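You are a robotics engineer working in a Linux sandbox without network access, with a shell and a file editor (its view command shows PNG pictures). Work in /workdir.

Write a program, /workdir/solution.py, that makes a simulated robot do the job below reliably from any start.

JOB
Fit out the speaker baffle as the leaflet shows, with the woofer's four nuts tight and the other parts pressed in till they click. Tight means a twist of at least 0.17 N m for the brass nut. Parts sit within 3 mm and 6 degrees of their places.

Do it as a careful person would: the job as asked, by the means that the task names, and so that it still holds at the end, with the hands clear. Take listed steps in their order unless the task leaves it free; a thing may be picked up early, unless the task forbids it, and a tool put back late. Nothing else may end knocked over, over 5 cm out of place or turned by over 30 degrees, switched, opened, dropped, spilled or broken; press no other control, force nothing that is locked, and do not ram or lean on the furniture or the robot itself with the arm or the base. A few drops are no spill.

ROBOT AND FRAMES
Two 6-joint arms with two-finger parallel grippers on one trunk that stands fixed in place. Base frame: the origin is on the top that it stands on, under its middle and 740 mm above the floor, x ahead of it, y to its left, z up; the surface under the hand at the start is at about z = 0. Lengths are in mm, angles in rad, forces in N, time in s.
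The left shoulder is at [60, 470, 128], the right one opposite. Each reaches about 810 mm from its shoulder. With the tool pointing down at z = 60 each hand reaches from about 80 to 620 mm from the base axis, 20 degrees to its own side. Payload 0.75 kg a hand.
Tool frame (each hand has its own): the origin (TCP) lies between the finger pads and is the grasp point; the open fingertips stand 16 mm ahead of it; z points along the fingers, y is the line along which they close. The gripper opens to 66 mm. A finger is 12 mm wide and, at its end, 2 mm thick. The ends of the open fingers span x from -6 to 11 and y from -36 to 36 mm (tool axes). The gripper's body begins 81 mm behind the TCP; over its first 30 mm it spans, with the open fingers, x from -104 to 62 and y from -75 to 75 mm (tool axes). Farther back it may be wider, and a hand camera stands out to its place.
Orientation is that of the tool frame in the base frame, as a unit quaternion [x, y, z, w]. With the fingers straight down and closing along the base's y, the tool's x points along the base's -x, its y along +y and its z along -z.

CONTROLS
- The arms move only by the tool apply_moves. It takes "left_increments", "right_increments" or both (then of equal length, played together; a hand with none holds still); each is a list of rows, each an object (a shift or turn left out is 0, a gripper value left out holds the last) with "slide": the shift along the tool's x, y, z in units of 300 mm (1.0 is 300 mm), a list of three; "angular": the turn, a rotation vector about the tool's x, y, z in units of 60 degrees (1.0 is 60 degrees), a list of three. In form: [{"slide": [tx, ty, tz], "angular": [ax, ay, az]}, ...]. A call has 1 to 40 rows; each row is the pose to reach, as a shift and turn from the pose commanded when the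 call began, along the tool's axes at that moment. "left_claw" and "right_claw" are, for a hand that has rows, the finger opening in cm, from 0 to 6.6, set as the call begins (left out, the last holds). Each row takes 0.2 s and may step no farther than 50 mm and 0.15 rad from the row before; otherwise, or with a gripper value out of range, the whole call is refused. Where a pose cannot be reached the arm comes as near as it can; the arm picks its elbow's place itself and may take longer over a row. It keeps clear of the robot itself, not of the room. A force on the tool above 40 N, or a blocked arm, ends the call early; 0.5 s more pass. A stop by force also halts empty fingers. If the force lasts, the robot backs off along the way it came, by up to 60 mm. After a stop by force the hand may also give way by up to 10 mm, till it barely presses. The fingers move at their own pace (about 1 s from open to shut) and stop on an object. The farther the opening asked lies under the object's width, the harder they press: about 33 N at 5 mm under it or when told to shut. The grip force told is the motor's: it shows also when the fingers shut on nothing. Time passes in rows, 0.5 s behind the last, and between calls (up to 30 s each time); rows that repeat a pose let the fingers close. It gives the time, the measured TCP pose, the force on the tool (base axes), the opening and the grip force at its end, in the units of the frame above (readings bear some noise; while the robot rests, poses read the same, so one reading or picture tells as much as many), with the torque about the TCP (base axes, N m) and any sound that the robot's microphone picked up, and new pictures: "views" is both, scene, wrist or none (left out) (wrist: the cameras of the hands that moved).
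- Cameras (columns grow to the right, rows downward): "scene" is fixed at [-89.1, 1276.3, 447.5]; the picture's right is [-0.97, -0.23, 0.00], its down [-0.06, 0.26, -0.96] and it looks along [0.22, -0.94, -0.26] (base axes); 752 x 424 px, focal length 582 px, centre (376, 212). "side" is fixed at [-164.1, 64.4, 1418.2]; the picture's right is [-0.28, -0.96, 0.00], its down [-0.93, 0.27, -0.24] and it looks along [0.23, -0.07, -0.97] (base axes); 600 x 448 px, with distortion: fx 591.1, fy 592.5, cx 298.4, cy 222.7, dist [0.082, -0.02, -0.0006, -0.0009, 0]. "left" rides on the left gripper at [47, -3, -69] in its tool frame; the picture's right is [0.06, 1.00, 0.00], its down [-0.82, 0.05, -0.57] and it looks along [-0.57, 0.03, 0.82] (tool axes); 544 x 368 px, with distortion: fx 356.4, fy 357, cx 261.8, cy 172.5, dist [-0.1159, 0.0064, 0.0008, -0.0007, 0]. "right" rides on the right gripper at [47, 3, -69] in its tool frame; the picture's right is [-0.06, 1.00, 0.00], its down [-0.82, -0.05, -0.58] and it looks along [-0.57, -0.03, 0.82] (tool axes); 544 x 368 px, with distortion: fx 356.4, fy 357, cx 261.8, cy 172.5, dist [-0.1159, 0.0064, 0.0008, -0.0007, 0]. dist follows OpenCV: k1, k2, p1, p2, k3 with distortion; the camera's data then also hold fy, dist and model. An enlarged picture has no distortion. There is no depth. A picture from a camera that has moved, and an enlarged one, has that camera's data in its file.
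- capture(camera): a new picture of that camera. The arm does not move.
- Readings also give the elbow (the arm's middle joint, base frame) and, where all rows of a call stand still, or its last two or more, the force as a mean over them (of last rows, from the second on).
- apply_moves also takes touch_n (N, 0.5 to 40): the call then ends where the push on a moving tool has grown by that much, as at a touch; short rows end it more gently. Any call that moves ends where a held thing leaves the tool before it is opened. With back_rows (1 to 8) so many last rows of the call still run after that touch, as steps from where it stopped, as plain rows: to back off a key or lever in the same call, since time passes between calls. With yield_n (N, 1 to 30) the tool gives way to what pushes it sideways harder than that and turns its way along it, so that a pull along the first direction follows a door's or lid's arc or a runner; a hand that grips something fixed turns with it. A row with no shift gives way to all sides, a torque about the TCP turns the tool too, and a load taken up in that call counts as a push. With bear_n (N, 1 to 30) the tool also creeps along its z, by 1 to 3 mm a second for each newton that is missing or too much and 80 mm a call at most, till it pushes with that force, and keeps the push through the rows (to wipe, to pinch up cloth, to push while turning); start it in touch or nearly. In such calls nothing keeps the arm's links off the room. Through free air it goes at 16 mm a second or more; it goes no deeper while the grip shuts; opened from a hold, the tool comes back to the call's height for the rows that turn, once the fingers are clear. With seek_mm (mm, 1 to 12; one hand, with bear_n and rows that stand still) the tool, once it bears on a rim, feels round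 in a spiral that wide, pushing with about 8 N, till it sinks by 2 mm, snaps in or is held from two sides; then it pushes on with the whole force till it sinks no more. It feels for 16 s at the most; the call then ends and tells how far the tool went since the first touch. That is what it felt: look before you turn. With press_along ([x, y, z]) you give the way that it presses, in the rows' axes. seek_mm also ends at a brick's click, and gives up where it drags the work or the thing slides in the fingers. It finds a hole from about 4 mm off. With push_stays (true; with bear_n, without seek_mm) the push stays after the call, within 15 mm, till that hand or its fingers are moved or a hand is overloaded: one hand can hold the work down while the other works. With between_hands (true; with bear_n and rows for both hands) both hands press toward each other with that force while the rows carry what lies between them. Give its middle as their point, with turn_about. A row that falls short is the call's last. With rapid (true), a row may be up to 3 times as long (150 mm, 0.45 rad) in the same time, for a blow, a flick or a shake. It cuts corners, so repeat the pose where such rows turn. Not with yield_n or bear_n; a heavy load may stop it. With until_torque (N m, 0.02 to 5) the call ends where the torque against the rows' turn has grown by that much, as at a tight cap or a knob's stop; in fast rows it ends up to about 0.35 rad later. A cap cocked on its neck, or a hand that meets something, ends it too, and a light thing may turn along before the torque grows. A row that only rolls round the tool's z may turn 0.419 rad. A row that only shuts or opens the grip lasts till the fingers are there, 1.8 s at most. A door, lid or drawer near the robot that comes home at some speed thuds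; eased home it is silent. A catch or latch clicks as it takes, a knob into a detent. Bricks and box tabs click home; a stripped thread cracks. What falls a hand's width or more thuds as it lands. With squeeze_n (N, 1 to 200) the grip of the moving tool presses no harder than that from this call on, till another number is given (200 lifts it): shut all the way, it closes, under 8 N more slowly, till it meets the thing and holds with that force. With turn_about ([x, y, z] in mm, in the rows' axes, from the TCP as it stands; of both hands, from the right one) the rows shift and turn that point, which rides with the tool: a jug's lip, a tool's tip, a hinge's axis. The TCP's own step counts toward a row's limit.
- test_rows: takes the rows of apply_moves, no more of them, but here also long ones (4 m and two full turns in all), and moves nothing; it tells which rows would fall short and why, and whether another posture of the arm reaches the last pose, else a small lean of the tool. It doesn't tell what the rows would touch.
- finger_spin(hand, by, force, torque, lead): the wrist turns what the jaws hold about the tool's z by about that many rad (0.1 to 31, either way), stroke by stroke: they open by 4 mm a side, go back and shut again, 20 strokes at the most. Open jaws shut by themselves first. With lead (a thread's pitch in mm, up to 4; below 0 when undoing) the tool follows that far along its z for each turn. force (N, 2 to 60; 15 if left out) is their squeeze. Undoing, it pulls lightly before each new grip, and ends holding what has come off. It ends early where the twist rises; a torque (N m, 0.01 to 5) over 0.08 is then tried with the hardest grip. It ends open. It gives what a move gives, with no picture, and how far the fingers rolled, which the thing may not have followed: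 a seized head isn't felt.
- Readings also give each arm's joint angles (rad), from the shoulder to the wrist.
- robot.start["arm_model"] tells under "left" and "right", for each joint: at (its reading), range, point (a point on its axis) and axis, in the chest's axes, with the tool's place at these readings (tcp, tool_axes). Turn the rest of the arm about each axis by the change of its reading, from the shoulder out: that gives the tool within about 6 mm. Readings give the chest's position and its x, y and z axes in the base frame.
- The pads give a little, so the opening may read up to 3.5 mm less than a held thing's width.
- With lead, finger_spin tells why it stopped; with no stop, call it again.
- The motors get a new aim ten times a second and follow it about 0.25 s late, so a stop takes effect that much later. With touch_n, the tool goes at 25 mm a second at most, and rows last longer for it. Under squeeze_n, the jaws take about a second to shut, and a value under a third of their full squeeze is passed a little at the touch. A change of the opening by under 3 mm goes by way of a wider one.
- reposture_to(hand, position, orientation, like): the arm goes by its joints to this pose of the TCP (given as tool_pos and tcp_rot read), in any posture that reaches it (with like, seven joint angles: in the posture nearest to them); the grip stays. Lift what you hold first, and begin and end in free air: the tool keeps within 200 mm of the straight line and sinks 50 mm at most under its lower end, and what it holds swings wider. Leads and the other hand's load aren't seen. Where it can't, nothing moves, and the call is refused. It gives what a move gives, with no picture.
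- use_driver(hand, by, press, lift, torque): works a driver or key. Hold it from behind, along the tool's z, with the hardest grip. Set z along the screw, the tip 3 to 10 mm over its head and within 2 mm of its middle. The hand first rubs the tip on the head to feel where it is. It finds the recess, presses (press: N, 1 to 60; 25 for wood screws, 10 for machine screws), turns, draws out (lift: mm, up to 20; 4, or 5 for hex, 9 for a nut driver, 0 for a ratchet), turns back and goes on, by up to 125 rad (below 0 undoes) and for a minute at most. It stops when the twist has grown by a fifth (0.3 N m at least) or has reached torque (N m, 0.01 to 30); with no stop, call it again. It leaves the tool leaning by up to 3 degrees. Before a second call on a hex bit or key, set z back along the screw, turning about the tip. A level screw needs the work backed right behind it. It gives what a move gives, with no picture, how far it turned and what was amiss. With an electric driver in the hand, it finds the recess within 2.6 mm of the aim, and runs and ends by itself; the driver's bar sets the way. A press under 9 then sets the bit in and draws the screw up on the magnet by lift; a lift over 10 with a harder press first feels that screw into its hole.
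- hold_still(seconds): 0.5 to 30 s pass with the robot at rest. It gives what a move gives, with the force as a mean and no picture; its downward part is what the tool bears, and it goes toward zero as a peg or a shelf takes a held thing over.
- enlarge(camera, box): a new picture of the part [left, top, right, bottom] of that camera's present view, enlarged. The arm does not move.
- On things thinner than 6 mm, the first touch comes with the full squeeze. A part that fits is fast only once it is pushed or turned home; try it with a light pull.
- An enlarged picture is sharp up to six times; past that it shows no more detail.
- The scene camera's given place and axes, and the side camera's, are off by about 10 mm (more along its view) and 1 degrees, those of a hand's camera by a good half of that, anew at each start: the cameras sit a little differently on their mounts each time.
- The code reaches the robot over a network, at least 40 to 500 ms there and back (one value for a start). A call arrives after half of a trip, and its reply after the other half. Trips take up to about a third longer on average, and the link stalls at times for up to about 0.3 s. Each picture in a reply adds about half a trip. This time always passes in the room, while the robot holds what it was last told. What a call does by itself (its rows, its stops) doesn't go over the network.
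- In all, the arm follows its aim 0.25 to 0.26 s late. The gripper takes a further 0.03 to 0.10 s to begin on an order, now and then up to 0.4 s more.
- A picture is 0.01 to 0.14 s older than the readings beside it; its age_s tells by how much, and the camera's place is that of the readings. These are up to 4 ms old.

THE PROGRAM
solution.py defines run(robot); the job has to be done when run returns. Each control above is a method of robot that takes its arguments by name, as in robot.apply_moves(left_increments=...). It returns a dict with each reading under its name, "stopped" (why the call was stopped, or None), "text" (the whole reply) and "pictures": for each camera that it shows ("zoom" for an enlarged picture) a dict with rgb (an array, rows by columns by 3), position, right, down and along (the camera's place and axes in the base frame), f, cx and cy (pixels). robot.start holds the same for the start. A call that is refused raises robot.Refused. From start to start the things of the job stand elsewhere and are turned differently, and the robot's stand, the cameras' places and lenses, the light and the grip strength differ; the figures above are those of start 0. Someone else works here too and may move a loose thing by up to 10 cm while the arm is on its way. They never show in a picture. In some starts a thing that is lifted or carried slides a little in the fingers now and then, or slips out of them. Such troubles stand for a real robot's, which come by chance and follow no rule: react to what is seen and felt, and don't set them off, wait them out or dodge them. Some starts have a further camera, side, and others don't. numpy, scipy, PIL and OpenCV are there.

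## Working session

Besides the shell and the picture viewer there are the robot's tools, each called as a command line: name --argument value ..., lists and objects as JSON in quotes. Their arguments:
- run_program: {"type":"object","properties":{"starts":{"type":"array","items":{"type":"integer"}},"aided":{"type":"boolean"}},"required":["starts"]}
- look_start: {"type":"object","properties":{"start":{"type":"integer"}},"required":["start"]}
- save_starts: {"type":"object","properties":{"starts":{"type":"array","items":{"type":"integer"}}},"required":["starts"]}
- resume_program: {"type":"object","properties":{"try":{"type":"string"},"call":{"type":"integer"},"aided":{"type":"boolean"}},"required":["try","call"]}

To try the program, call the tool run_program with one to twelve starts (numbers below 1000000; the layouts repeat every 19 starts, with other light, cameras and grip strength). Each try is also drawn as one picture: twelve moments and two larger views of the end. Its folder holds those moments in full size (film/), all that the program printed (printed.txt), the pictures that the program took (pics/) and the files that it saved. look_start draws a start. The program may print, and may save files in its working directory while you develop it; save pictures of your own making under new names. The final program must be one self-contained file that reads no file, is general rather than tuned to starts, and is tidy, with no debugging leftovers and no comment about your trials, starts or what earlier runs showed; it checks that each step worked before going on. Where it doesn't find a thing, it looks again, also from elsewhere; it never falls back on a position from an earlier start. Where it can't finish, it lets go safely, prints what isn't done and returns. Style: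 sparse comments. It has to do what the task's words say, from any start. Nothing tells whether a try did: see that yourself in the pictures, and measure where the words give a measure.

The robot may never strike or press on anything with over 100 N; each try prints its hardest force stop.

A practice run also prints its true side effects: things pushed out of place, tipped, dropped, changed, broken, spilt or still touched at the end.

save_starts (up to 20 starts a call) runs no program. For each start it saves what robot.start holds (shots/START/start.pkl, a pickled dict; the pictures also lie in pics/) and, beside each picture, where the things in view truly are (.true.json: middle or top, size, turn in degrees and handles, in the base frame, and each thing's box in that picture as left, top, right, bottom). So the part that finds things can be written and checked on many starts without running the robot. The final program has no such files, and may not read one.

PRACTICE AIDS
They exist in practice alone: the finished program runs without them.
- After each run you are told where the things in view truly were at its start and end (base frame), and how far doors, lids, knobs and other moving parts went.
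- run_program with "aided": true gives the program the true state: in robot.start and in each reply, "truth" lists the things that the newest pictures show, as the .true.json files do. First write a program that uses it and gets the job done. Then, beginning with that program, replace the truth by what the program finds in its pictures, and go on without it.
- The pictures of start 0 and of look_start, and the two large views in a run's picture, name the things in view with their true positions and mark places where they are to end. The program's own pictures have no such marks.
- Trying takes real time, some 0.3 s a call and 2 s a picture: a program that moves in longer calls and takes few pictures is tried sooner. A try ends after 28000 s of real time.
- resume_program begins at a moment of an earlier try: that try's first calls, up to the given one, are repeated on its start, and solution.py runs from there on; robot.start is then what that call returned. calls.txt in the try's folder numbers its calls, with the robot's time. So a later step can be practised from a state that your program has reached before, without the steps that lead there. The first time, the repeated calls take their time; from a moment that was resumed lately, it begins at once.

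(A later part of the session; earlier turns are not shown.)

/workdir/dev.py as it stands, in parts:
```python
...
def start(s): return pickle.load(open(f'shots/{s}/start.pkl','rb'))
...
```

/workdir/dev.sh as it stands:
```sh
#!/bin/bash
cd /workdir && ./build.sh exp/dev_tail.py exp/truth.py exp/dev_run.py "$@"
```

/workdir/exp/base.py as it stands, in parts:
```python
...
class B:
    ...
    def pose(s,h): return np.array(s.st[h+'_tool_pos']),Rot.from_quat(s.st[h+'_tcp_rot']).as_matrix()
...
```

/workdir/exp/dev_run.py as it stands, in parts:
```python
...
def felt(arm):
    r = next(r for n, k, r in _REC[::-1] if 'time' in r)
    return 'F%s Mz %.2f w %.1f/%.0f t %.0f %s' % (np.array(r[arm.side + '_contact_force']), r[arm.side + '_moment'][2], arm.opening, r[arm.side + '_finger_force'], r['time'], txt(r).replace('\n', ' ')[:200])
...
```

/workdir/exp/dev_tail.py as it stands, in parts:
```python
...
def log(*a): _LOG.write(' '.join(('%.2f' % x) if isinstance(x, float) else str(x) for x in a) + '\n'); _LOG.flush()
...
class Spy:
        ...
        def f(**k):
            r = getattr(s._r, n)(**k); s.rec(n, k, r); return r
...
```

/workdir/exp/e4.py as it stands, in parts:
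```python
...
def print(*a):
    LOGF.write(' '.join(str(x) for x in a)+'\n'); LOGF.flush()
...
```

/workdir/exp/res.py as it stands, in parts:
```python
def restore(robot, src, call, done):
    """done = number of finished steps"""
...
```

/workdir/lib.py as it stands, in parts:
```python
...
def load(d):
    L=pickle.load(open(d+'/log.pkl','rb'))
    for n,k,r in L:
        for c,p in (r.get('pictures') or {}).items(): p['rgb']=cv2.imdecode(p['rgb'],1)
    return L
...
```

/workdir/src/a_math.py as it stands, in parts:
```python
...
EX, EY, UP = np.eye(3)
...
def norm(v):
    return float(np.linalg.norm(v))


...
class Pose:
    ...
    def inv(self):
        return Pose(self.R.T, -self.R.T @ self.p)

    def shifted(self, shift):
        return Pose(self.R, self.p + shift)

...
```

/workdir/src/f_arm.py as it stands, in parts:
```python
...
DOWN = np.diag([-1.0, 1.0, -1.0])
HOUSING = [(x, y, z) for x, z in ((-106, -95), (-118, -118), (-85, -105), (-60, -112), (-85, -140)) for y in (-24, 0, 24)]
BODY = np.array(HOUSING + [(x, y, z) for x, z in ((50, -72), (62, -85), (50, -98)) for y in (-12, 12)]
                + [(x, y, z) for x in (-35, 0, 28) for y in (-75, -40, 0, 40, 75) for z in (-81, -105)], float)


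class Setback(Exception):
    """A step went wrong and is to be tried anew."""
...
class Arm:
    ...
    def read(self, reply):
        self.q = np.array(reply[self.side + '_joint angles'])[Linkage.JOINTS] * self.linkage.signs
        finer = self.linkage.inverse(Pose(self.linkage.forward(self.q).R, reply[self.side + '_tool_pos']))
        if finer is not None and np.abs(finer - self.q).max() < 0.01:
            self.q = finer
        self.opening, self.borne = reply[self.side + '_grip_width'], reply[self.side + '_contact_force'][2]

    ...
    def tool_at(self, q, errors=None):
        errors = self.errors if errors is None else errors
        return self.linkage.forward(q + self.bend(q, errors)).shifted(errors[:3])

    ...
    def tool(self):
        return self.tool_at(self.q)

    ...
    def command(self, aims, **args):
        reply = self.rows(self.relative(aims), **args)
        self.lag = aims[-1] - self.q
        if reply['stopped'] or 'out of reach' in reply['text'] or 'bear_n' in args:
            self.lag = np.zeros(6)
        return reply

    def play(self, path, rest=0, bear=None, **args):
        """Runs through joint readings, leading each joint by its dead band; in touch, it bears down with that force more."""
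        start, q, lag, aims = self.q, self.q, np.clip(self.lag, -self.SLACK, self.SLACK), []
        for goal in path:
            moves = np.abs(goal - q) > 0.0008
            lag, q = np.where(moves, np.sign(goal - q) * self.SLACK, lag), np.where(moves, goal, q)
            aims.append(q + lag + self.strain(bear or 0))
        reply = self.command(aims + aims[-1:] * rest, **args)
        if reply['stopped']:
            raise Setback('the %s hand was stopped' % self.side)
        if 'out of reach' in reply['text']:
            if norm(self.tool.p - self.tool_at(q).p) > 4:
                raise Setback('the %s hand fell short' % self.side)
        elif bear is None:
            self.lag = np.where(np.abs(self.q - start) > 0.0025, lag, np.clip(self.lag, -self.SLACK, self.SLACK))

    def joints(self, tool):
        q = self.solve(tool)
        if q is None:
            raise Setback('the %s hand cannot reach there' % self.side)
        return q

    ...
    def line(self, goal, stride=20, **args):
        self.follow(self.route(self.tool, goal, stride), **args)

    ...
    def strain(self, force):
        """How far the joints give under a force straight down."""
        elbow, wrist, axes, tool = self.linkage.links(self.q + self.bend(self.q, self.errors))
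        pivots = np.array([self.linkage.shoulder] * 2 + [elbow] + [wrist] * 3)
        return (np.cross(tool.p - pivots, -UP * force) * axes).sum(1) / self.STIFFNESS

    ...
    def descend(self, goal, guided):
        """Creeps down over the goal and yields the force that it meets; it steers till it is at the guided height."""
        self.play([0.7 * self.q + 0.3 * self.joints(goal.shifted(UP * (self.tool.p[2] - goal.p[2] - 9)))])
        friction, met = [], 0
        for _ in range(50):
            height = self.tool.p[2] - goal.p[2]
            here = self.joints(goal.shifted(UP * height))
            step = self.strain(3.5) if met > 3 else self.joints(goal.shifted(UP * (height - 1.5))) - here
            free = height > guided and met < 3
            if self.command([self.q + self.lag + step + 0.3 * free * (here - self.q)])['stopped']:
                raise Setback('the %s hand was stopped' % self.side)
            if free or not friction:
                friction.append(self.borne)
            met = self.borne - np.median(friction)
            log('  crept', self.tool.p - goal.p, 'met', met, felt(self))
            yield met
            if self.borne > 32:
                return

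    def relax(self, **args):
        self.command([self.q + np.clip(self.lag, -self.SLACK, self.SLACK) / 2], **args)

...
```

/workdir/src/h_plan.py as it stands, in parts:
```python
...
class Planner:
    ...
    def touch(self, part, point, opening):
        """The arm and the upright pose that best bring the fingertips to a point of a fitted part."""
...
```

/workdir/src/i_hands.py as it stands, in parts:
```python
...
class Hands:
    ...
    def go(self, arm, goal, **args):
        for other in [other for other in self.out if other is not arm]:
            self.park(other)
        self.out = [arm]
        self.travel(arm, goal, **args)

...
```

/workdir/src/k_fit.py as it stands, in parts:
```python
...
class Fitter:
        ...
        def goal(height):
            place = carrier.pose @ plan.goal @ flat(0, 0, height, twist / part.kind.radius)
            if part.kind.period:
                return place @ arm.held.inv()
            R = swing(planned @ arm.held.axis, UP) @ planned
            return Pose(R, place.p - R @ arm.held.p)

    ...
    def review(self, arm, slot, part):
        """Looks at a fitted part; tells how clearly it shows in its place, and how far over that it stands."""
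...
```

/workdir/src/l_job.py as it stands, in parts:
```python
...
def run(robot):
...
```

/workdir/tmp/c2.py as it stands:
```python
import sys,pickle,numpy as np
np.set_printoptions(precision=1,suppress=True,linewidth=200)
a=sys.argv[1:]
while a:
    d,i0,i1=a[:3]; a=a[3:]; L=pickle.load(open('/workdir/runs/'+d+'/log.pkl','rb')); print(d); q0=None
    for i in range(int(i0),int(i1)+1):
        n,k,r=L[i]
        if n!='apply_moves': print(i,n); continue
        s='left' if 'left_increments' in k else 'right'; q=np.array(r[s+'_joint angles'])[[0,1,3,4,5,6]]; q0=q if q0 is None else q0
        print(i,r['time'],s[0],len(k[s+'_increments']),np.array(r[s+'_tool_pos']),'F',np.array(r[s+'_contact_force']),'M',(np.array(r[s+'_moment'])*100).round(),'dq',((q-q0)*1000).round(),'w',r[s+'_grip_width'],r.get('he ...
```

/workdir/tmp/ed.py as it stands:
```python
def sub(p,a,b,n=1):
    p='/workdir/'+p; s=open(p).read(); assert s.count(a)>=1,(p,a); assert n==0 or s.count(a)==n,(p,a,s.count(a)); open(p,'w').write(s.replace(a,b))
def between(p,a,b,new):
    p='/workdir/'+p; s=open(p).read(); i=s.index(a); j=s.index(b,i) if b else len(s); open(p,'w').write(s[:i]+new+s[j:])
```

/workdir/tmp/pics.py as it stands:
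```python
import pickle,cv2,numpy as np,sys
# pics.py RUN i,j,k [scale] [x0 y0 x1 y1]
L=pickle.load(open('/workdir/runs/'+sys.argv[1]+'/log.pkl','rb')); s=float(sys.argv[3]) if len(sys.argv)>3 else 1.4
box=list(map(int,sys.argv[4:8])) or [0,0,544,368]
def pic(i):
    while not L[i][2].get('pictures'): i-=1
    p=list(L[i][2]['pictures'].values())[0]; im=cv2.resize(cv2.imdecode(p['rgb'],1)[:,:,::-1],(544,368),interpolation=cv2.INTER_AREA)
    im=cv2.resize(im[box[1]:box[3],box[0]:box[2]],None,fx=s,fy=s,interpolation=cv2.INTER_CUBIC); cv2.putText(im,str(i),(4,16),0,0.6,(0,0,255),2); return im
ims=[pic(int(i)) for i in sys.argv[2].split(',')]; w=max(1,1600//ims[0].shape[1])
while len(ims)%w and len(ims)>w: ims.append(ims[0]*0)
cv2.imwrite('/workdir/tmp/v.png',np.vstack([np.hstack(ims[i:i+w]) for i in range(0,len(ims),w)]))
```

```bash
cd /workdir; python3 - <<'E'
import pickle,glob,subprocess
args=[]
for d in sorted(glob.glob('runs/024_start*')):
    L=pickle.load(open(d+'/log.pkl','rb'))
    for i,(n,k,r) in enumerate(L):
        if 'pop' in (r.get('heard') or ''): args+=[d[5:],str(i-4),str(i+1)]
print(subprocess.run(['python3','tmp/c2.py']+args,capture_output=True,text=True).stdout)
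E
```

```text
024_start40
863 1428.2 r 1 [322.5 -86.7  88.3] F [1.2 1.9 2.1] M [-11.   8.   0.] dq [0. 0. 0. 0. 0. 0.] w 16.4  
864 1429.0 r 1 [322.8 -86.5  84.9] F [1.4 2.  2.5] M [-7.  7.  2.] dq [  0.   0.  10.   2. -17.   0.] w 16.4  
865 1429.7 r 1 [322.5 -87.   83.6] F [2.2 2.3 2.2] M [-9.  9. -1.] dq [  0.   0.  15.   0. -23.   0.] w 16.4  
866 1430.5 r 1 [322.8 -86.5  83.2] F [0.6 2.  1.6] M [-9.  9. -4.] dq [  2.   0.  15.   0. -28.   0.] w 16.4  
867 1431.3 r 1 [322.8 -86.2  82.9] F [ 0.8  1.6 10. ] M [-14.   7.  -3.] dq [  2.   0.  17.   0. -28.   0.] w 16.5 snap, pop 
868 1432.2 r 1 [322.4 -86.7  83. ] F [-1.5 -1.4  0.8] M [ 3.  0. -3.] dq [  2.   0.  17.   0. -24.   0.] w 16.5  
024_start43
742 1170.5 r 1 [242.  -42.4  68.5] F [-0.2  2.6  5.5] M [-10.   1.   3.] dq [0. 0. 0. 0. 0. 0.] w 11.0  
743 1171.3 r 1 [241.2 -42.5  66.1] F [1.2 3.1 3.6] M [-13.   0.   1.] dq [  2.   0.   9.   0. -11.   0.] w 11.0  
744 1172.1 r 1 [241.1 -42.4  65.2] F [1.4 3.3 6.5] M [-9.  1. -2.] dq [  2.   1.  11.   0. -14.   2.] w 11.0  
745 1173.0 r 1 [241.1 -42.5  65.1] F [3.2 4.9 8.6] M [14.  2.  3.] dq [  3.   1.  12.  -2. -14.   3.] w 11.0 snap 
746 1174.3 r 1 [236.5 -42.1  65.4] F [-2.6 -2.9  1.5] M [12.  1. -2.] dq [10.  1. 11.  2. -6.  3.] w 21.7 pop 
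747 1176.1 r 6 [238.3 -44.8 109.6] F [ 0.7 -0.6 -3. ] M [12. -3.  0.] dq [  7. -35. -82.  -2. 141.   0.] w 21.7  
024_start44
550 992.8 r 1 [378.2 -36.9  83.7] F [1.3 2.  3.1] M [-12.  11.   0.] dq [0. 0. 0. 0. 0. 0.] w 16.2  
551 993.7 r 1 [378.4 -36.7  82.6] F [0.9 2.7 2.3] M [-11.  13.  -3.] dq [ 0.  0.  4.  0. -5.  0.] w 16.2  
552 994.6 r 1 [378.6 -36.6  82.2] F [0.3 1.7 2.6] M [-10.   9.   3.] dq [ 0.  0.  5.  0. -7.  0.] w 16.2  
553 995.5 r 1 [378.4 -36.6  81.7] F [0.5 0.6 9.9] M [-21.  11.  -2.] dq [ 0.  0.  5.  0. -7.  0.] w 16.2 snap 
554 996.4 r 1 [378.5 -36.5  81.7] F [-1.  -1.9  2.9] M [-1.  0.  2.] dq [ 0.  0.  5.  0. -9.  3.] w 16.2 pop 
555 998.4 r 6 [378.7 -36.1 114.5] F [-0.7 -2.5 -2.4] M [14. -4. -1.] dq [   2.    2. -105.    0.  110.    5.] w 16.2  
024_start45
725 1186.6 r 1 [ 222.2 -118.1   71.6] F [0.  0.4 2.2] M [-7.  4.  1.] dq [0. 0. 0. 0. 0. 0.] w 10.9  
726 1187.4 r 1 [ 222.1 -118.1   70.3] F [0.5 0.4 2.1] M [-12.   6.  -3.] dq [ 0.  1.  3.  0. -4.  0.] w 10.9  
727 1188.2 r 1 [ 222.9 -118.3   68.6] F [-0.6  0.4  2.1] M [-15.   5.   0.] dq [ -5.   3.   7.   8. -12.  -9.] w 10.9  
728 1189.1 r 1 [ 222.7 -118.1   67.7] F [-0.5  0.3  2.1] M [-11.   2.   0.] dq [ -5.   3.  10.  10. -17.  -9.] w 10.9  
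729 1189.9 r 1 [ 222.8 -118.4   65.7] F [-1.   0.6  2.5] M [-10.   2.   1.] dq [ -5.   8.  10.  10. -19.  -9.] w 10.9 pop 
730 1190.7 r 1 [ 222.6 -118.    64.8] F [ 0.7 -0.4  4.1] M [-15.   9.  -3.] dq [ -5.  10.  10.  10. -21.  -9.] w 10.9  
024_start45
728 1189.1 r 1 [ 222.7 -118.1   67.7] F [-0.5  0.3  2.1] M [-11.   2.   0.] dq [0. 0. 0. 0. 0. 0.] w 10.9  
729 1189.9 r 1 [ 222.8 -118.4   65.7] F [-1.   0.6  2.5] M [-10.   2.   1.] dq [ 0.  5.  0.  0. -2.  0.] w 10.9 pop 
730 1190.7 r 1 [ 222.6 -118.    64.8] F [ 0.7 -0.4  4.1] M [-15.   9.  -3.] dq [ 0.  7.  0.  0. -4.  0.] w 10.9  
731 1191.5 r 1 [ 222.6 -117.8   64.4] F [0.2 0.7 8.9] M [-14.   0.   0.] dq [ 0.  9.  0.  0. -6.  0.] w 10.9 snap, snap 
732 1192.8 r 1 [ 220.3 -117.    64.8] F [-1.7  0.7  7.7] M [-21.  10.  -4.] dq [ 5.  7.  2.  5. -6.  0.] w 21.5 pop 
733 1194.8 r 6 [ 221.1 -117.8  111.9] F [ 0.2  1.3 -4.4] M [12. -1.  0.] dq [  3. -54. -89.   0. 155.   0.] w 21.6  
024_start45
767 1234.7 r 1 [ 252.1 -119.7   83.7] F [0.4 0.9 1.8] M [-11.  10.   5.] dq [0. 0. 0. 0. 0. 0.] w 14.5  
768 1235.5 r 1 [ 251.8 -120.2   81.9] F [1.2 0.9 2.7] M [-12.   8.  -2.] dq [ 0.  0.  5.  0. -5.  0.] w 14.5  
769 1236.3 r 1 [ 251.6 -120.4   79.7] F [0.6 0.1 1.8] M [-11.   8.   2.] dq [  0.   3.   9.   0. -12.   0.] w 14.5  
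770 1237.1 r 1 [ 251.5 -120.2   79. ] F [0.3 0.5 1.3] M [-15.   9.   0.] dq [  0.   5.  10.   0. -16.   0.] w 14.5  
771 1237.9 r 1 [ 251.2 -119.9   76. ] F [-1.7 -1.7  0.7] M [ 3. -5.  3.] dq [  0.  12.  12.   7. -19.  -4.] w 14.5 pop 
772 1238.8 r 1 [ 251.3 -119.8   75.8] F [0.2 1.7 2.3] M [-14.   2.   2.] dq [ -2.  12.  12.   7. -19.  -5.] w 14.5  
024_start50
813 1592.1 r 1 [ 327.7 -290.7   86. ] F [1.4 0.9 2.2] M [-12.  11.   2.] dq [0. 0. 0. 0. 0. 0.] w 16.4  
814 1592.9 r 1 [ 328.3 -290.4   85.1] F [0.8 2.  2.3] M [-12.   8.   0.] dq [ 0.  2.  2.  0. -8. -2.] w 16.4  
815 1593.8 r 1 [ 328.4 -290.4   83.6] F [1.1 0.3 2. ] M [-11.  15.   1.] dq [  0.   4.   4.   0. -14.  -2.] w 16.4  
816 1594.6 r 1 [ 328.5 -290.4   83.4] F [ 0.8 -0.5 10.9] M [-14.  26.   4.] dq [  0.   4.   5.   0. -14.  -2.] w 16.1 snap 
817 1595.5 r 1 [ 328.5 -290.4   83.4] F [-2.7 -1.7  6.4] M [-3.  5. -2.] dq [  0.   4.   5.   0. -15.  -2.] w 16.1 pop 
818 1597.3 r 6 [ 328.6 -290.3  117. ] F [-0.6 -0.6 -3.9] M [12. -7. -2.] dq [ -1. -38. -68.   0. 112.   0.] w 16.3  
024_start50
998 1750.9 r 1 [ 211.4 -291.7   73.1] F [ 3.9  4.4 10.5] M [ 3. -7. -1.] dq [0. 0. 0. 0. 0. 0.] w 14.6  
999 1751.8 r 1 [ 211.3 -291.9   72.3] F [ 3.5  5.7 10.8] M [-3. -6.  2.] dq [ 0.  2.  0.  0.  0. -2.] w 14.6  
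1000 1752.6 r 1 [ 210.9 -292.6   70.9] F [ 5.5  6.1 14.2] M [-10.  -1.   2.] dq [ 0.  2.  7.  0. -7. -4.] w 14.6 snap 
1001 1754.0 r 1 [ 210.4 -295.7   68.9] F [ 0.1 -3.  -1. ] M [ 1. -7.  2.] dq [-7.  7. 11. -2. -3. -9.] w 25.3  
1002 1755.8 r 6 [ 209.3 -294.8  117.3] F [ 0.7  1.1 -4.2] M [13. -8.  1.] dq [ -4. -82. -96.   0. 194.  -4.] w 25.4 pop 
1003 capture
024_start50
1079 1838.2 r 1 [ 183.6 -286.7   80.9] F [0.  0.4 2. ] M [-16.   6.   1.] dq [0. 0. 0. 0. 0. 0.] w 0.0  
1080 1839.0 r 1 [ 184.1 -286.7   78.8] F [-0.3 -1.3  1.8] M [0. 3. 0.] dq [ 2.  7.  4. -2. -7. 13.] w 0.0  
1081 1840.0 r 1 [ 184.1 -285.9   76.9] F [1.  0.5 3.7] M [-11.   9.  -2.] dq [  9.  14.   6.  -9. -16.  18.] w 0.0  
1082 1840.8 r 1 [ 184.1 -285.8   76.7] F [-0.5  1.4 11.6] M [-20.   8.   0.] dq [  9.  14.   7.  -9. -17.  18.] w 0.0 snap 
1083 1841.6 r 1 [ 184.2 -285.9   76.7] F [ 0.8 -0.4  7.8] M [-13.   4.  -3.] dq [  5.  14.   7.  -5. -17.  13.] w 0.0 pop 
1084 1843.5 r 6 [ 183.7 -287.1  111.3] F [ 0.  -0.4 -3.5] M [  7. -12.   4.] dq [  5. -54. -68.  -7. 126.  16.] w 0.0 snap 
024_start54
559 1021.0 l 1 [376.5  68.8  88.6] F [ 1.5 -2.   2.1] M [13.  4. -1.] dq [0. 0. 0. 0. 0. 0.] w 16.4  
560 1021.9 l 1 [376.3  68.2  84.5] F [ 1.6 -2.8  2.4] M [12.  5.  4.] dq [  0.   0.  14.   1. -19.   0.] w 16.4  
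561 1022.8 l 1 [376.2  68.7  83.8] F [ 1.2 -1.7  8.6] M [13. 13.  2.] dq [  0.   0.  16.   3. -21.  -2.] w 16.4 snap 
562 1023.8 l 1 [376.3  68.8  83.9] F [-1.2  1.   2.9] M [ 4. 10.  0.] dq [  0.   0.  16.   3. -19.  -2.] w 16.4  
563 1025.7 l 6 [376.6  69.3 111.3] F [ 1.   0.  -3.4] M [-8. -7.  1.] dq [ -1.  -2. -71.   1.  85.  -2.] w 16.4 pop 
564 1028.4 l 10 [311.6  72.9  90.1] F [ 2. -4.  1.] M [9. 8. 0.] dq [ 105. -157.  262.   -2. -112.  888.] w 41.2  
024_start54
679 1182.9 r 1 [262.8  59.7  73.5] F [ 0.  -1.8  5.2] M [ 20. -14.   1.] dq [0. 0. 0. 0. 0. 0.] w 14.6  
680 1183.8 r 1 [262.7  59.7  73. ] F [3.6 5.9 9.7] M [-10.  -3.  -1.] dq [ 0.  0.  2.  0. -2.  0.] w 14.6  
681 1184.6 r 1 [262.7  59.7  69.7] F [3.2 6.4 9.8] M [-1. -8.  1.] dq [ 0.  5.  2.  0. -4.  0.] w 14.6 snap 
682 1186.0 r 1 [261.3  58.9  67.5] F [2.3 5.3 4.3] M [-7. 18. -2.] dq [ 3.  7.  7.  0. -4.  0.] w 25.6  
683 1187.9 r 6 [255.4  54.  108.8] F [-0.4 -0.2 -2.7] M [14. -8.  3.] dq [ 10. -33. -62.   0. 120.  -5.] w 25.6 pop 
684 capture
```

```bash
cd /workdir; python3 - <<'E'
import glob,re,numpy as np
for name in ('small capacitor','large capacitor'):
  for d in sorted(glob.glob('runs/024_start*')):
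    t=open(d+'/out.txt',errors='ignore').read()
    m=list(re.finditer(name+r' (\w+) final',t))
    if not m: continue
    seg=t[m[-1].start():]; seg=seg[:seg.find(' review')+200]
    side=m[-1].group(1); 
    T=re.search(r'review.*?T\[(.*?)\] tilt (\d+)',seg); p=np.array(eval(T.group(1))); rad=p[:2]-(60,470 if side=='left' else -470); dist=np.linalg.norm(rad); rad=rad/dist; tan=np.array([-rad[1],rad[0]])
    out=[]
    for x in re.finditer(r'crept \[(.*?)\] met (\S+) F\[(.*?)\](.*)',seg):
        e=np.array(x.group(1).split(),float); F=np.array(x.group(3).split(),float)
        if e[2]<8: out.append('%.1f:(%.1f,%.1f)F(%.0f,%.0f,%.0f)%s'%(e[2],e[:2]@rad,e[:2]@tan,F[:2]@rad,F[:2]@tan,F[2],'*' if 'snap' in x.group(4) else ''))
    print(d[-2:],name[:5],side[0],'r%.0f'%dist,'tilt',T.group(2),' '.join(out))
E
```

```text
39 small r r436 tilt 2 7.0:(0.4,-0.3)F(3,-1,3) 6.4:(0.4,-0.5)F(2,-0,3) 5.5:(0.6,-0.3)F(2,1,3) 4.5:(0.4,-0.1)F(2,-0,5) 4.2:(0.4,-0.1)F(1,-1,7) 2.8:(0.5,-0.5)F(1,1,7) -0.7:(0.5,-0.2)F(5,-1,6)*
43 small r r478 tilt 0 7.2:(0.3,-0.5)F(4,1,2) 7.1:(0.3,-0.5)F(1,-0,2) 7.0:(0.3,-0.5)F(1,-0,2) 5.8:(0.5,-0.2)F(3,1,4) 5.5:(0.8,-0.5)F(2,1,5) 3.2:(0.3,-0.5)F(3,-1,6) 2.6:(0.6,-0.7)F(7,1,10) -0.9:(0.5,-0.6)F(2,0,10)*
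44 small r r478 tilt 0 7.4:(-1.1,-0.9)F(-3,-1,0) 6.9:(0.3,-0.5)F(1,-0,3) 6.7:(0.8,-0.7)F(1,-1,4) 5.7:(0.7,-0.6)F(-0,-1,4) 5.2:(0.8,-0.7)F(-1,-0,4) 4.3:(0.7,-0.6)F(-1,-1,6) 2.3:(0.7,-0.9)F(0,0,8) 0.4:(0.6,-0.8)F(2,-0,7) -1.5:(0.5,-0.6)F(-1,-1,11)*
45 small r r392 tilt 0 6.7:(0.2,0.0)F(-2,1,1) 6.5:(0.4,-0.0)F(2,1,2) 5.4:(0.5,-0.2)F(1,0,3) 4.7:(0.8,0.0)F(0,-1,6) 2.8:(0.5,-0.1)F(2,0,6)* 2.2:(0.5,-0.4)F(2,-0,8) -0.1:(0.4,-0.2)F(7,-1,7)*
48 small r r269 tilt 1 7.9:(0.9,-0.2)F(1,0,4) 6.0:(0.6,-0.0)F(1,0,4) 5.3:(0.6,0.1)F(3,0,6) 4.7:(0.6,-0.0)F(0,0,8) 3.4:(0.6,0.2)F(3,0,9) 2.5:(0.5,0.0)F(1,0,10) 0.3:(0.4,0.0)F(6,0,7)*
50 small r r232 tilt 11 7.1:(-0.5,-0.3)F(-1,-0,3) 5.6:(-0.2,-0.6)F(0,-1,4) 4.4:(-0.4,-0.5)F(0,-0,6) 3.3:(-0.3,-0.4)F(0,-0,8) 2.9:(-0.5,-0.4)F(4,1,7) 2.1:(-0.6,-0.1)F(4,0,9) 2.0:(-0.6,-0.0)F(6,0,10) 1.3:(-1.2,0.3)F(6,-0,10) 0.5:(-1.4,0.2)F(7,1,11) -0.9:(-2.2,0.1)F(8,-0,14)*
54 small r r572 tilt 1 6.9:(0.4,0.6)F(1,-0,2) 5.6:(0.9,-0.4)F(2,-0,3) 5.2:(0.9,-0.4)F(-0,1,4) 3.4:(1.0,-0.3)F(2,-1,7) 2.3:(0.7,-0.6)F(-2,-1,5) 1.8:(0.7,-0.5)F(7,-1,10) -1.5:(0.7,-0.5)F(7,-1,10)*
55 small r r237 tilt 9 7.6:(-0.8,-0.5)F(1,-1,2) 6.4:(0.0,-0.1)F(0,0,4) 5.1:(0.1,-0.2)F(-0,-1,6) 4.7:(-0.0,-0.2)F(3,0,6) 3.9:(-0.1,0.1)F(5,-1,6) 3.1:(0.1,-0.1)F(6,0,8) 2.3:(-0.6,-0.1)F(8,-1,11) 1.3:(-1.4,-0.1)F(8,1,9) -0.1:(-1.5,0.0)F(7,-0,10)*
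39 large r r450 tilt 0 6.9:(0.4,-0.3)F(1,0,4) 6.5:(0.5,-0.4)F(2,-0,5) 5.6:(0.5,-0.4)F(0,-0,6) 3.9:(0.4,-0.5)F(1,-1,7) 1.9:(0.1,-0.0)F(4,-1,8) 0.1:(0.3,-0.1)F(6,-0,10)*
43 large r r490 tilt 0 7.3:(-0.2,-0.5)F(0,0,1) 6.9:(0.0,-0.4)F(2,0,2) 6.3:(0.5,-0.4)F(1,-0,4) 4.6:(0.7,-0.2)F(1,0,4) 3.7:(0.6,-0.3)F(1,0,7) 0.3:(0.2,-0.7)F(2,-0,8)*
44 large r r490 tilt 1 7.7:(-0.0,-0.1)F(-1,-1,1) 6.4:(0.3,-0.1)F(-1,-1,3) 5.5:(0.2,-0.2)F(-3,-1,5) 3.8:(0.4,-0.6)F(-4,-2,8) 1.2:(-0.0,-0.4)F(-1,-1,7)*
45 large r r408 tilt 1 7.6:(-0.2,1.0)F(-1,1,1) 7.0:(0.1,1.0)F(0,-0,2) 5.7:(0.3,0.9)F(-0,-0,3) 5.1:(0.0,0.1)F(-1,-0,7) 3.0:(0.5,-0.4)F(3,-1,9) 2.7:(0.4,-0.4)F(2,-1,10) 0.6:(0.2,-0.5)F(7,0,9)*
48 large r r293 tilt 0 6.5:(-1.6,0.2)F(-2,-0,4) 6.0:(-1.0,0.3)F(-1,-0,4) 5.3:(-0.1,0.5)F(-1,-1,6) 4.9:(0.2,0.5)F(2,-0,14) 3.9:(0.4,0.0)F(4,0,8) 3.6:(0.4,0.0)F(6,-1,10) 2.5:(0.3,0.2)F(6,1,13) 1.1:(0.2,0.2)F(10,-1,12) 0.4:(0.2,0.3)F(10,-1,12)*
50 large r r254 tilt 0 6.8:(0.5,-0.5)F(-2,1,2) 6.0:(0.4,-0.6)F(-1,0,4) 5.8:(0.4,-0.6)F(-0,-0,4) 4.7:(0.5,-0.5)F(-1,1,8) 3.1:(0.7,-0.4)F(1,2,10) 2.9:(0.7,-0.4)F(3,-1,10) 1.3:(0.2,-0.5)F(4,-2,8) 0.6:(0.1,-0.6)F(6,0,10)*
54 large l r464 tilt 0 7.9:(1.4,-0.9)F(0,-1,2) 6.3:(1.1,-1.0)F(2,-2,8) 6.1:(1.0,-0.9)F(1,-0,8) 3.9:(0.1,-0.3)F(6,0,10) 3.1:(-0.1,-0.3)F(6,-0,8) 1.0:(-0.3,-0.1)F(8,-0,11)*
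55 large r r264 tilt 0 7.3:(0.3,-0.4)F(4,-2,3) 6.9:(0.3,-0.4)F(2,-1,3) 5.1:(0.3,-0.5)F(1,-1,5) 4.2:(0.5,-0.4)F(-0,0,8) 3.1:(0.5,-0.5)F(2,1,9) 2.7:(0.4,-0.5)F(3,0,9) 1.1:(0.5,-0.4)F(6,-1,9) 0.1:(0.4,-0.6)F(6,-1,8)*
```

```bash
cd /workdir; python3 - <<'E'
import pickle,glob,re
for d in sorted(glob.glob('runs/024_start*')):
    L=pickle.load(open(d+'/log.pkl','rb'))
    ev=[(int(f.split('o_')[1].split('_')[0]),f.split('o_')[1].split('_',1)[1][:-4]) for f in glob.glob(d+'/o_*review*')]
    ev=[(i,'['+n[6:]+']') for i,n in ev if 'nut' not in n]
    for i,(n,k,r) in enumerate(L):
        h=r.get('heard') or ''
        if 'snap' in h or 'pop' in h:
            s='left' if 'left_increments' in k else 'right'
            ev.append((i+.5,'%s@%d(F%.0f,w%.0f)'%(h.replace(', ','+').upper() if 'pop' in h else h,i,r[s+'_contact_force'][2],r[s+'_grip_width'])))
    ev.sort(); print(d[-2:],' '.join(e for _,e in ev)); print()
E
```

```text
39 [woofer] snap@536(F6,w33) [port_tube] snap@566(F1,w37) [tweeter] snap@597(F8,w54) [crossover_board] [large_coil] [large_coil] snap@640(F8,w16) [small_coil] [small_coil] snap@681(F2,w12) snap@740(F8,w10) [resistor] snap@831(F6,w14) [small_capacitor] snap@865(F10,w21) [large_capacitor]

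40 [woofer] snap@765(F-0,w33) [port_tube] snap@792(F11,w37) [tweeter] snap@824(F0,w54) [crossover_board] [large_coil] [large_coil] SNAP+POP@867(F10,w16) [crossover_board] snap@882(F10,w42) [small_coil] [small_coil] snap@921(F5,w12)

43 [woofer] snap@563(F12,w33) [port_tube] snap@595(F3,w36) [tweeter] snap@625(F8,w53) [crossover_board] [large_coil] [large_coil] snap@668(F7,w16) [small_coil] [small_coil] snap@717(F1,w12) snap@745(F9,w11) POP@746(F2,w22) [resistor] [resistor] snap@763(F9,w0) snap@793(F10,w15) [small_capacitor] snap@833(F8,w20) [large_capacitor]

44 [woofer] snap@442(F10,w33) [port_tube] snap@472(F11,w37) [tweeter] snap@508(F11,w54) [crossover_board] [large_coil] [large_coil] snap@553(F10,w16) POP@554(F3,w16) [crossover_board] snap@572(F9,w41) [small_coil] [small_coil] snap@619(F13,w12) snap@673(F6,w11) [resistor] snap@703(F11,w14) [small_capacitor] snap@743(F7,w20) [large_capacitor]

45 [woofer] snap@559(F2,w32) [port_tube] snap@588(F12,w37) [tweeter] snap@618(F9,w53) [crossover_board] [large_coil] [large_coil] snap@661(F8,w16) [small_coil] [small_coil] snap@703(F8,w12) POP@729(F2,w11) snap, snap@731(F9,w11) POP@732(F8,w22) [resistor] [resistor] snap@745(F8,w0) POP@771(F1,w14) snap@775(F6,w14) snap@777(F7,w14) [small_capacitor] snap@805(F9,w21) [large_capacitor]

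48 [woofer] snap@522(F13,w32) [port_tube] snap@551(F8,w37) [tweeter] snap@582(F8,w54) [crossover_board] [large_coil] [large_coil] snap@624(F7,w16) [small_coil] [small_coil] snap@694(F3,w12) snap@721(F3,w11) [resistor] snap@751(F7,w15) [small_capacitor] snap@784(F12,w20) [large_capacitor]

50 [woofer] snap@706(F5,w33) [port_tube] snap@739(F15,w37) [tweeter] snap@775(F11,w54) [crossover_board] [large_coil] [large_coil] snap@816(F11,w16) POP@817(F6,w16) [crossover_board] snap@829(F10,w41) [small_coil] [small_coil] snap@926(F4,w12) snap@966(F4,w11) [resistor] snap@1000(F14,w15) POP@1002(F-4,w25) [small_capacitor] [small_capacitor] [crossover_board] [small_capacitor] [crossover_board] [resistor] snap@1082(F12,w0) POP@1083(F8,w0) snap@1084(F-4,w0) snap@1114(F10,w20) [large_capacitor]

53 [woofer] snap@708(F7,w33) [port_tube] snap@740(F16,w37) [tweeter]

54 [woofer] snap@443(F7,w33) [port_tube] snap@475(F8,w37) [tweeter] snap@520(F10,w53) [crossover_board] [large_coil] [large_coil] snap@561(F9,w16) POP@563(F-3,w16) [crossover_board] snap@580(F16,w41) [small_coil] [small_coil] snap@623(F2,w12) snap@650(F6,w11) [resistor] snap@681(F10,w15) POP@683(F-3,w26) [small_capacitor] [small_capacitor] snap@696(F10,w0) snap@742(F11,w21) [large_capacitor]

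55 [woofer] snap@597(F6,w33) [port_tube] snap@629(F6,w37) [tweeter] snap@660(F7,w54) [crossover_board] [large_coil] [large_coil] snap@700(F7,w16) [small_coil] [small_coil] snap@791(F6,w12) [resistor] [resistor] snap@835(F2,w0) snap@1179(F10,w15) [small_capacitor] snap@1208(F8,w21) [large_capacitor]
```

```bash
cd /workdir; python3 tmp/c2.py 024_start55 857 872; python3 - <<'E'
import pickle
L=pickle.load(open('/workdir/runs/024_start55/log.pkl','rb'))
for i in range(857,872):
    n,k,r=L[i]
    print(i,n,r.get('right_tcp_rot'),r.get('right_joint angles'),r.get('right_elbow'),r['text'][:150] if n=='test_rows' else '')
E
python3 tmp/pics.py 024_start55 865,885 1.4
```

```text
024_start55
857 test_rows
858 test_rows
859 test_rows
860 test_rows
861 test_rows
862 test_rows
863 test_rows
864 1438.8 r 4 [ 210.7 -544.2   42.7] F [-3.6  1.4  1. ] M [ 4. 16.  0.] dq [0. 0. 0. 0. 0. 0.] w 30.0  
865 capture
866 1440.0 r 2 [ 208.1 -543.2   41.1] F [ 4.4 -1.9 -2.2] M [ 5. 18.  1.] dq [ 0.  0.  9.  0. -5.  2.] w 30.0  
867 1441.6 r 6 [ 204.8 -542.7   28.3] F [-2.9  0.8  7.2] M [ -30. -143.    6.] dq [ -2. -11.  58.  -5. -98.   0.] w 30.0  stopped in row 6 (right hand): the force on the tool passed its limit at 42 N (the readings are from after the stop); the commanded pose is now the measured one
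868 1443.0 r 1 [ 204.9 -542.8   28.4] F [0.7 0.3 3.4] M [-15. -63.   5.] dq [ -2. -11.  58.  -4. -98.   0.] w 38.0  
869 1445.4 r 9 [ 208.2 -542.2  113.9] F [ 0.6 -1.5 -3.2] M [ -7. -15.   3.] dq [   0. -213.  -68.    5.  234.  -36.] w 38.0  
870 test_rows
871 test_rows
872 test_rows
857 test_rows None None None every row is in reach
858 test_rows None None None right hand would fall short: row 6 (row 6: the arm would meet the robot's body; short by 27.0 mm and 0.0 rad; no clear posture reaches the last pose f
859 test_rows None None None right hand would fall short: row 6 (row 6: the arm would meet the robot's body; short by 12.0 mm and 0.0 rad; no clear posture reaches the last pose f
860 test_rows None None None right hand would fall short: row 6 (row 6: the arm would meet the robot's body; short by 27.0 mm and 0.0 rad; no clear posture reaches the last pose f
861 test_rows None None None right hand would fall short: row 6 (row 6: the arm would meet the robot's body; short by 27.0 mm and 0.0 rad; no clear posture reaches the last pose f
862 test_rows None None None right hand would fall short: row 6 (row 6: the arm would meet the robot's body; short by 12.0 mm and 0.0 rad; no clear posture reaches the last pose f
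863 test_rows None None None right hand would fall short: row 6 (row 6: the arm would meet the robot's body; short by 27.0 mm and 0.0 rad; no clear posture reaches the last pose f
864 apply_moves [0.074, 0.937, 0.021, -0.34] [-0.321, 0.11, 0.0, 2.302, -0.115, 1.419, -0.105] [146.3, -497.7, 417.9] 
865 capture None None None 
866 apply_moves [0.076, 0.937, 0.023, -0.341] [-0.321, 0.11, 0.0, 2.311, -0.115, 1.414, -0.103] [146.3, -497.7, 417.9] 
867 apply_moves [0.071, 0.946, 0.017, -0.316] [-0.323, 0.099, 0.0, 2.36, -0.12, 1.321, -0.105] [145.6, -498.5, 420.1] 
868 apply_moves [0.071, 0.946, 0.017, -0.316] [-0.323, 0.099, 0.0, 2.36, -0.119, 1.321, -0.105] [145.6, -498.5, 420.1] 
869 apply_moves [0.072, 0.945, 0.02, -0.318] [-0.321, -0.103, 0.0, 2.234, -0.11, 1.653, -0.141] [87.5, -478.8, 433.8] 
870 test_rows None None None every row is in reach
871 test_rows None None None every row is in reach
```

View /workdir/tmp/v.png

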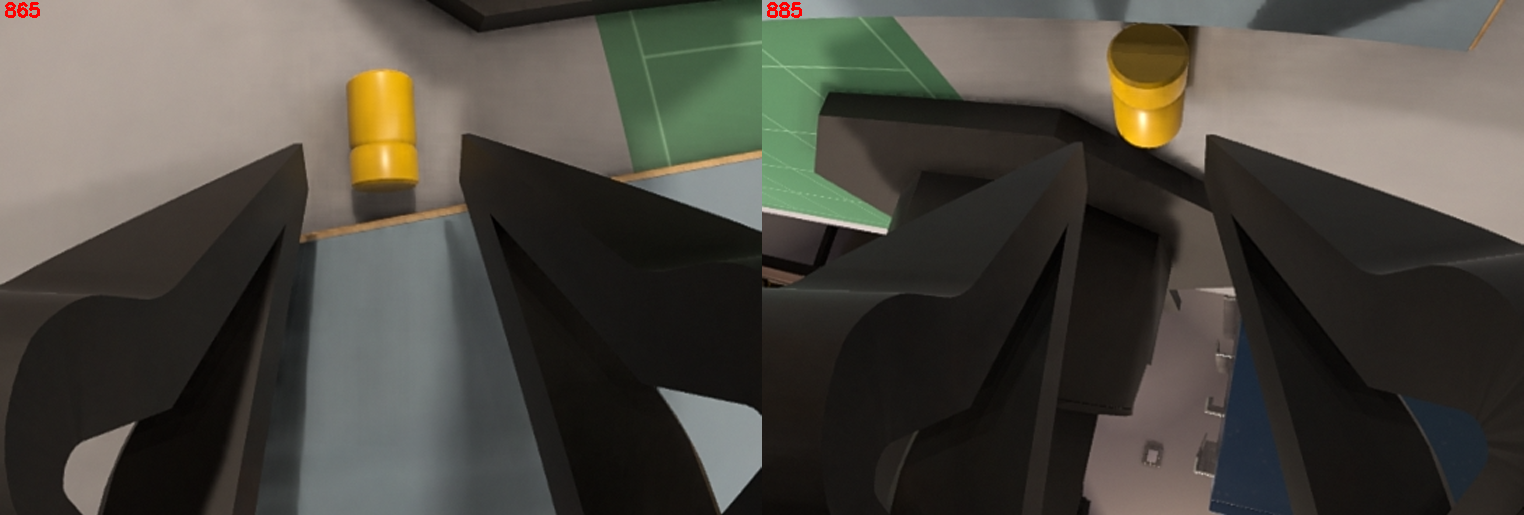

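```bash
cd /workdir; cat > tmp/e1.py <<'E'
exec(open('tmp/ed.py').read())
sub('src/f_arm.py','''HOUSING = [(x, y, z) for x, z in ((-106, -95), (-118, -118), (-85, -105), (-60, -112), (-85, -140)) for y in (-24, 0, 24)]
BODY = np.array(HOUSING + [(x, y, z) for x, z in ((50, -72), (62, -85), (50, -98)) for y in (-12, 12)]
                + [(x, y, z) for x in (-35, 0, 28) for y in (-75, -40, 0, 40, 75) for z in (-81, -105)], float)
''','''HOUSING = [(-60, -112), (-72, -108), (-85, -105), (-95, -100), (-106, -95), (-112, -106), (-118, -118), (-85, -140)]
BODY = np.array([(x, y, z) for x, z in HOUSING for y in range(-24, 25, 12)]
                + [(x, y, z) for x, z in ((50, -72), (62, -85), (50, -98)) for y in (-12, 0, 12)]
                + [(x, y, -81) for x in range(-35, 30, 16) for y in range(-75, 76, 15)]
                + [(x, y, -105) for x in (-35, 0, 28) for y in (-75, -40, 0, 40, 75)], float)
''')
between('src/f_arm.py','''        friction, met = [], 0
''','''                raise Setback('the %s hand was stopped' % self.side)
            if free or not friction''','''        friction, met, sunk = [], 0, 0
        for _ in range(50):
            z = self.tool.p[2]
            here, lower = (self.joints(goal.shifted(UP * (z - goal.p[2] - depth))) for depth in (0, 1))
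            step, free = 1.5 * (lower - here), z - goal.p[2] > guided and met < 3
            if met > 3:
                # The joints give aslant, so the way that the tool has sunk under their strain is set straight.
                give = self.strain(3.5)
                step = give + sunk * (lower - here - give / (z - self.tool_at(self.q + give).p[2]))
            if self.command([self.q + self.lag + step + 0.3 * free * (here - self.q)])['stopped']:
''')
E
cat tmp/ed.py; python3 tmp/e1.py; grep -n -A26 "def descend" src/f_arm.py
```

```text
def sub(p,a,b,n=1):
    p='/workdir/'+p; s=open(p).read(); assert s.count(a)>=1,(p,a); assert n==0 or s.count(a)==n,(p,a,s.count(a)); open(p,'w').write(s.replace(a,b))
def between(p,a,b,new):
    p='/workdir/'+p; s=open(p).read(); i=s.index(a); j=s.index(b,i) if b else len(s); open(p,'w').write(s[:i]+new+s[j:])
272:    def descend(self, goal, guided):
273-        """Creeps down over the goal and yields the force that it meets; it steers till it is at the guided height."""
274-        self.play([0.7 * self.q + 0.3 * self.joints(goal.shifted(UP * (self.tool.p[2] - goal.p[2] - 9)))])
275-        friction, met, sunk = [], 0, 0
276-        for _ in range(50):
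277-            z = self.tool.p[2]
278-            here, lower = (self.joints(goal.shifted(UP * (z - goal.p[2] - depth))) for depth in (0, 1))
279-            step, free = 1.5 * (lower - here), z - goal.p[2] > guided and met < 3
280-            if met > 3:
281-                # The joints give aslant, so the way that the tool has sunk under their strain is set straight.
282-                give = self.strain(3.5)
283-                step = give + sunk * (lower - here - give / (z - self.tool_at(self.q + give).p[2]))
284-            if self.command([self.q + self.lag + step + 0.3 * free * (here - self.q)])['stopped']:
285-                raise Setback('the %s hand was stopped' % self.side)
286-            if free or not friction:
287-                friction.append(self.borne)
288-            met = self.borne - np.median(friction)
289-            log('  crept', self.tool.p - goal.p, 'met', met, felt(self))
290-            yield met
291-            if self.borne > 32:
292-                return
293-
294-    def relax(self, **args):
295-        self.command([self.q + np.clip(self.lag, -self.SLACK, self.SLACK) / 2], **args)
296-
297-    def feel_in(self):
298-        down = -UP @ self.linkage.forward(self.q).R
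```

```bash
cd /workdir; python3 - <<'E'
exec(open('tmp/ed.py').read())
sub('src/f_arm.py','''            if free or not friction:
                friction.append(self.borne)
''','''            if free or not friction:
                friction.append(self.borne)
            sunk = (z - self.tool.p[2]) * (met > 3)
''')
E
for s in 40 44 50 54 55; do echo $s $(ls runs/024_start$s/o_*review{cross,large_coil,resistor,small_cap}* 2>/dev/null| sed 's/.*o_//'); done; sed -n 530,545p runs/024_start44/calls.txt | cut -c1-120; ls exp
cat > exp/e30.py <<'E'

def lean_on(job, slot, part, forces, stop=False):
    f = job.fitter
    opening, point = f.BUTTONS.get(part.kind, (0, UP * part.kind.height))
    arm, tool = f.planner.touch(part, point, opening)
    on_part = part.pose.inv() @ tool
    f.hands.go(arm, tool.shifted(UP * 30), claw=max(opening, 30))
    f.review(arm, slot, part)
    tool = part.pose @ on_part
    for most in forces:
        snaps = arm.snaps
        arm.line(tool.shifted(UP * 13), 8, claw=opening, rest=3)
        for force in arm.descend(tool, 2):
            if force > most or stop and arm.snaps > snaps: break
        arm.relax(); log('   relaxed', felt(arm))
        arm.line(arm.tool.shifted(UP * 20), 8); log('PRESSED', part.kind.name, most, 'clicks', f.clicks, felt(arm))
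def experiment(robot):
    t = robot.start['time']
    for src in ('024_start44', '024_start54', '024_start40', '024_start50'):
        L = pickle.load(open('/workdir/runs/' + src + '/log.pkl', 'rb'))
        c = [i for i, x in enumerate(L) if x[2].get('time') == t and x[2]['right_tool_pos'] == robot.start['right_tool_pos']]
        if c: break
    job = restore(robot, src, c[0], 9); job.hands.arms[0].snaps -= 1
    lean_on(job, *job.placed[7], [22])
    lean_on(job, *job.placed[8], [22], True)
    lean_on(job, *job.placed[8], [6, 10, 14, 20])
    lean_on(job, *job.placed[7], [22])
E
./dev.sh exp/res.py exp/e30.py
```

```text
40 829_reviewcrossover_board.jpg 857_reviewlarge_coil.jpg 859_reviewlarge_coil.jpg 872_reviewcrossover_board.jpg
44 512_reviewcrossover_board.jpg 543_reviewlarge_coil.jpg 545_reviewlarge_coil.jpg 558_reviewcrossover_board.jpg 677_reviewresistor.jpg 707_reviewsmall_capacitor.jpg
50 1004_reviewsmall_capacitor.jpg 1006_reviewsmall_capacitor.jpg 1026_reviewcrossover_board.jpg 1043_reviewsmall_capacitor.jpg 1059_reviewcrossover_board.jpg 1075_reviewresistor.jpg 779_reviewcrossover_board.jpg 807_reviewlarge_coil.jpg 809_reviewlarge_coil.jpg 821_reviewcrossover_board.jpg 970_reviewresistor.jpg
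54 524_reviewcrossover_board.jpg 552_reviewlarge_coil.jpg 555_reviewlarge_coil.jpg 566_reviewcrossover_board.jpg 654_reviewresistor.jpg 685_reviewsmall_capacitor.jpg 688_reviewsmall_capacitor.jpg
55 1183_reviewsmall_capacitor.jpg 664_reviewcrossover_board.jpg 691_reviewlarge_coil.jpg 693_reviewlarge_coil.jpg 827_reviewresistor.jpg 829_reviewresistor.jpg
530 971.7 s apply_moves
531 972.7 s apply_moves
532 973.6 s apply_moves
533 974.5 s apply_moves
534 975.5 s apply_moves
535 976.4 s apply_moves
536 977.3 s apply_moves
537 978.2 s apply_moves
538 979.1 s apply_moves
539 980.0 s apply_moves
540 981.5 s apply_moves
541 983.4 s apply_moves
542 983.6 s capture
543 985.5 s apply_moves
544 985.7 s capture
545 988.2 s apply_moves
base.py
dev_run.py
dev_tail.py
e1.py
e10.py
e11.py
e12.py
e13.py
e2.py
e3.py
e4.py
e5.py
e6.py
e7.py
e8.py
e9.py
res.py
truth.py
2071 solution.py
```

resume_program --try "024_start44" --call 541 --aided true

```text
start 44: the program ran to its end; ended at 976 s after 0 calls; force stops 1, the hardest at 56 N; side effects: none; picture: runs/025_start44/film.png
truly, at the start (base frame, mm): speaker baffle middle [315.0, 80.0, 29.0], turned -90.0 degrees; woofer middle [375.0, 345.0, 38.0], turned -86.0 degrees; brass nut middle [452.0, 225.0, 18.0], turned -29.0 degrees; brass nut middle [143.0, 160.0, 9.0], turned -64.0 degrees; brass nut middle [215.0, 419.0, 18.0], turned -2.0 degrees; brass nut middle [102.0, 360.0, 9.0], turned 102.0 degrees; tweeter middle [337.0, -235.0, 25.0], turned 75.0 degrees; port tube middle [327.0, -324.0, 33.0], turned -137.0 degrees; crossover board middle [342.0, -140.0, 22.0], turned -90.0 degrees; large coil middle [255.0, -347.0, 11.0], turned 119.0 degrees; small coil middle [153.0, -271.0, 9.0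], turned -26.0 degrees; large capacitor middle [448.0, -70.0, 26.0], turned -167.0 degrees; small capacitor middle [254.0, -283.0, 22.0], turned -31.0 degrees; resistor middle [124.0, -363.0, 8.0], turned -179.0 degrees; speaker board middle [330.0, 80.0, 5.0], turned -90.0 degrees; speaker leaflet middle [591.0, 114.0, 133.0], turned -89.0 degrees
truly, at the end (base frame, mm): speaker baffle middle [323.0, 99.0, 29.0], turned -93.0 degrees; woofer middle [327.0, 181.0, 62.0], turned -93.0 degrees; brass nut middle [453.0, 225.0, 18.0], turned -29.0 degrees; brass nut middle [277.0, 236.0, 44.0], turned -81.0 degrees; brass nut middle [216.0, 419.0, 18.0], turned -2.0 degrees; brass nut middle [102.0, 360.0, 9.0], turned 102.0 degrees; tweeter middle [303.0, 51.0, 49.0], turned 109.0 degrees; port tube middle [396.0, 78.0, 50.0], turned -22.0 degrees; crossover board middle [313.0, -42.0, 50.0], turned -93.0 degrees; large coil middle [374.0, -43.0, 69.0], turned 130.0 degrees; small coil middle [153.0, -271.0, 9.0], turned -26.0 degrees; large capacitor middle [449.0, -70.0, 26.0], turned -167.0 degrees; small capacitor middle [255.0, -283.0, 22.0], turned -31.0 degrees; resistor middle [124.0, -363.0, 8.0], turned -179.0 degrees; speaker board middle [331.0, 80.0, 5.0], turned -90.0 degrees; speaker leaflet middle [629.0, 109.0, 133.0], turned -97.0 degrees
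Traceback (most recent call last):
  File "solution.py", line 2041, in run
    try: experiment(robot); log('END', now())
         ~~~~~~~~~~^^^^^^^
  File "solution.py", line 2067, in experiment
    job = restore(robot, src, c[0], 9); job.hands.arms[0].snaps -= 1
                              ~^^^
IndexError: list index out of range
```

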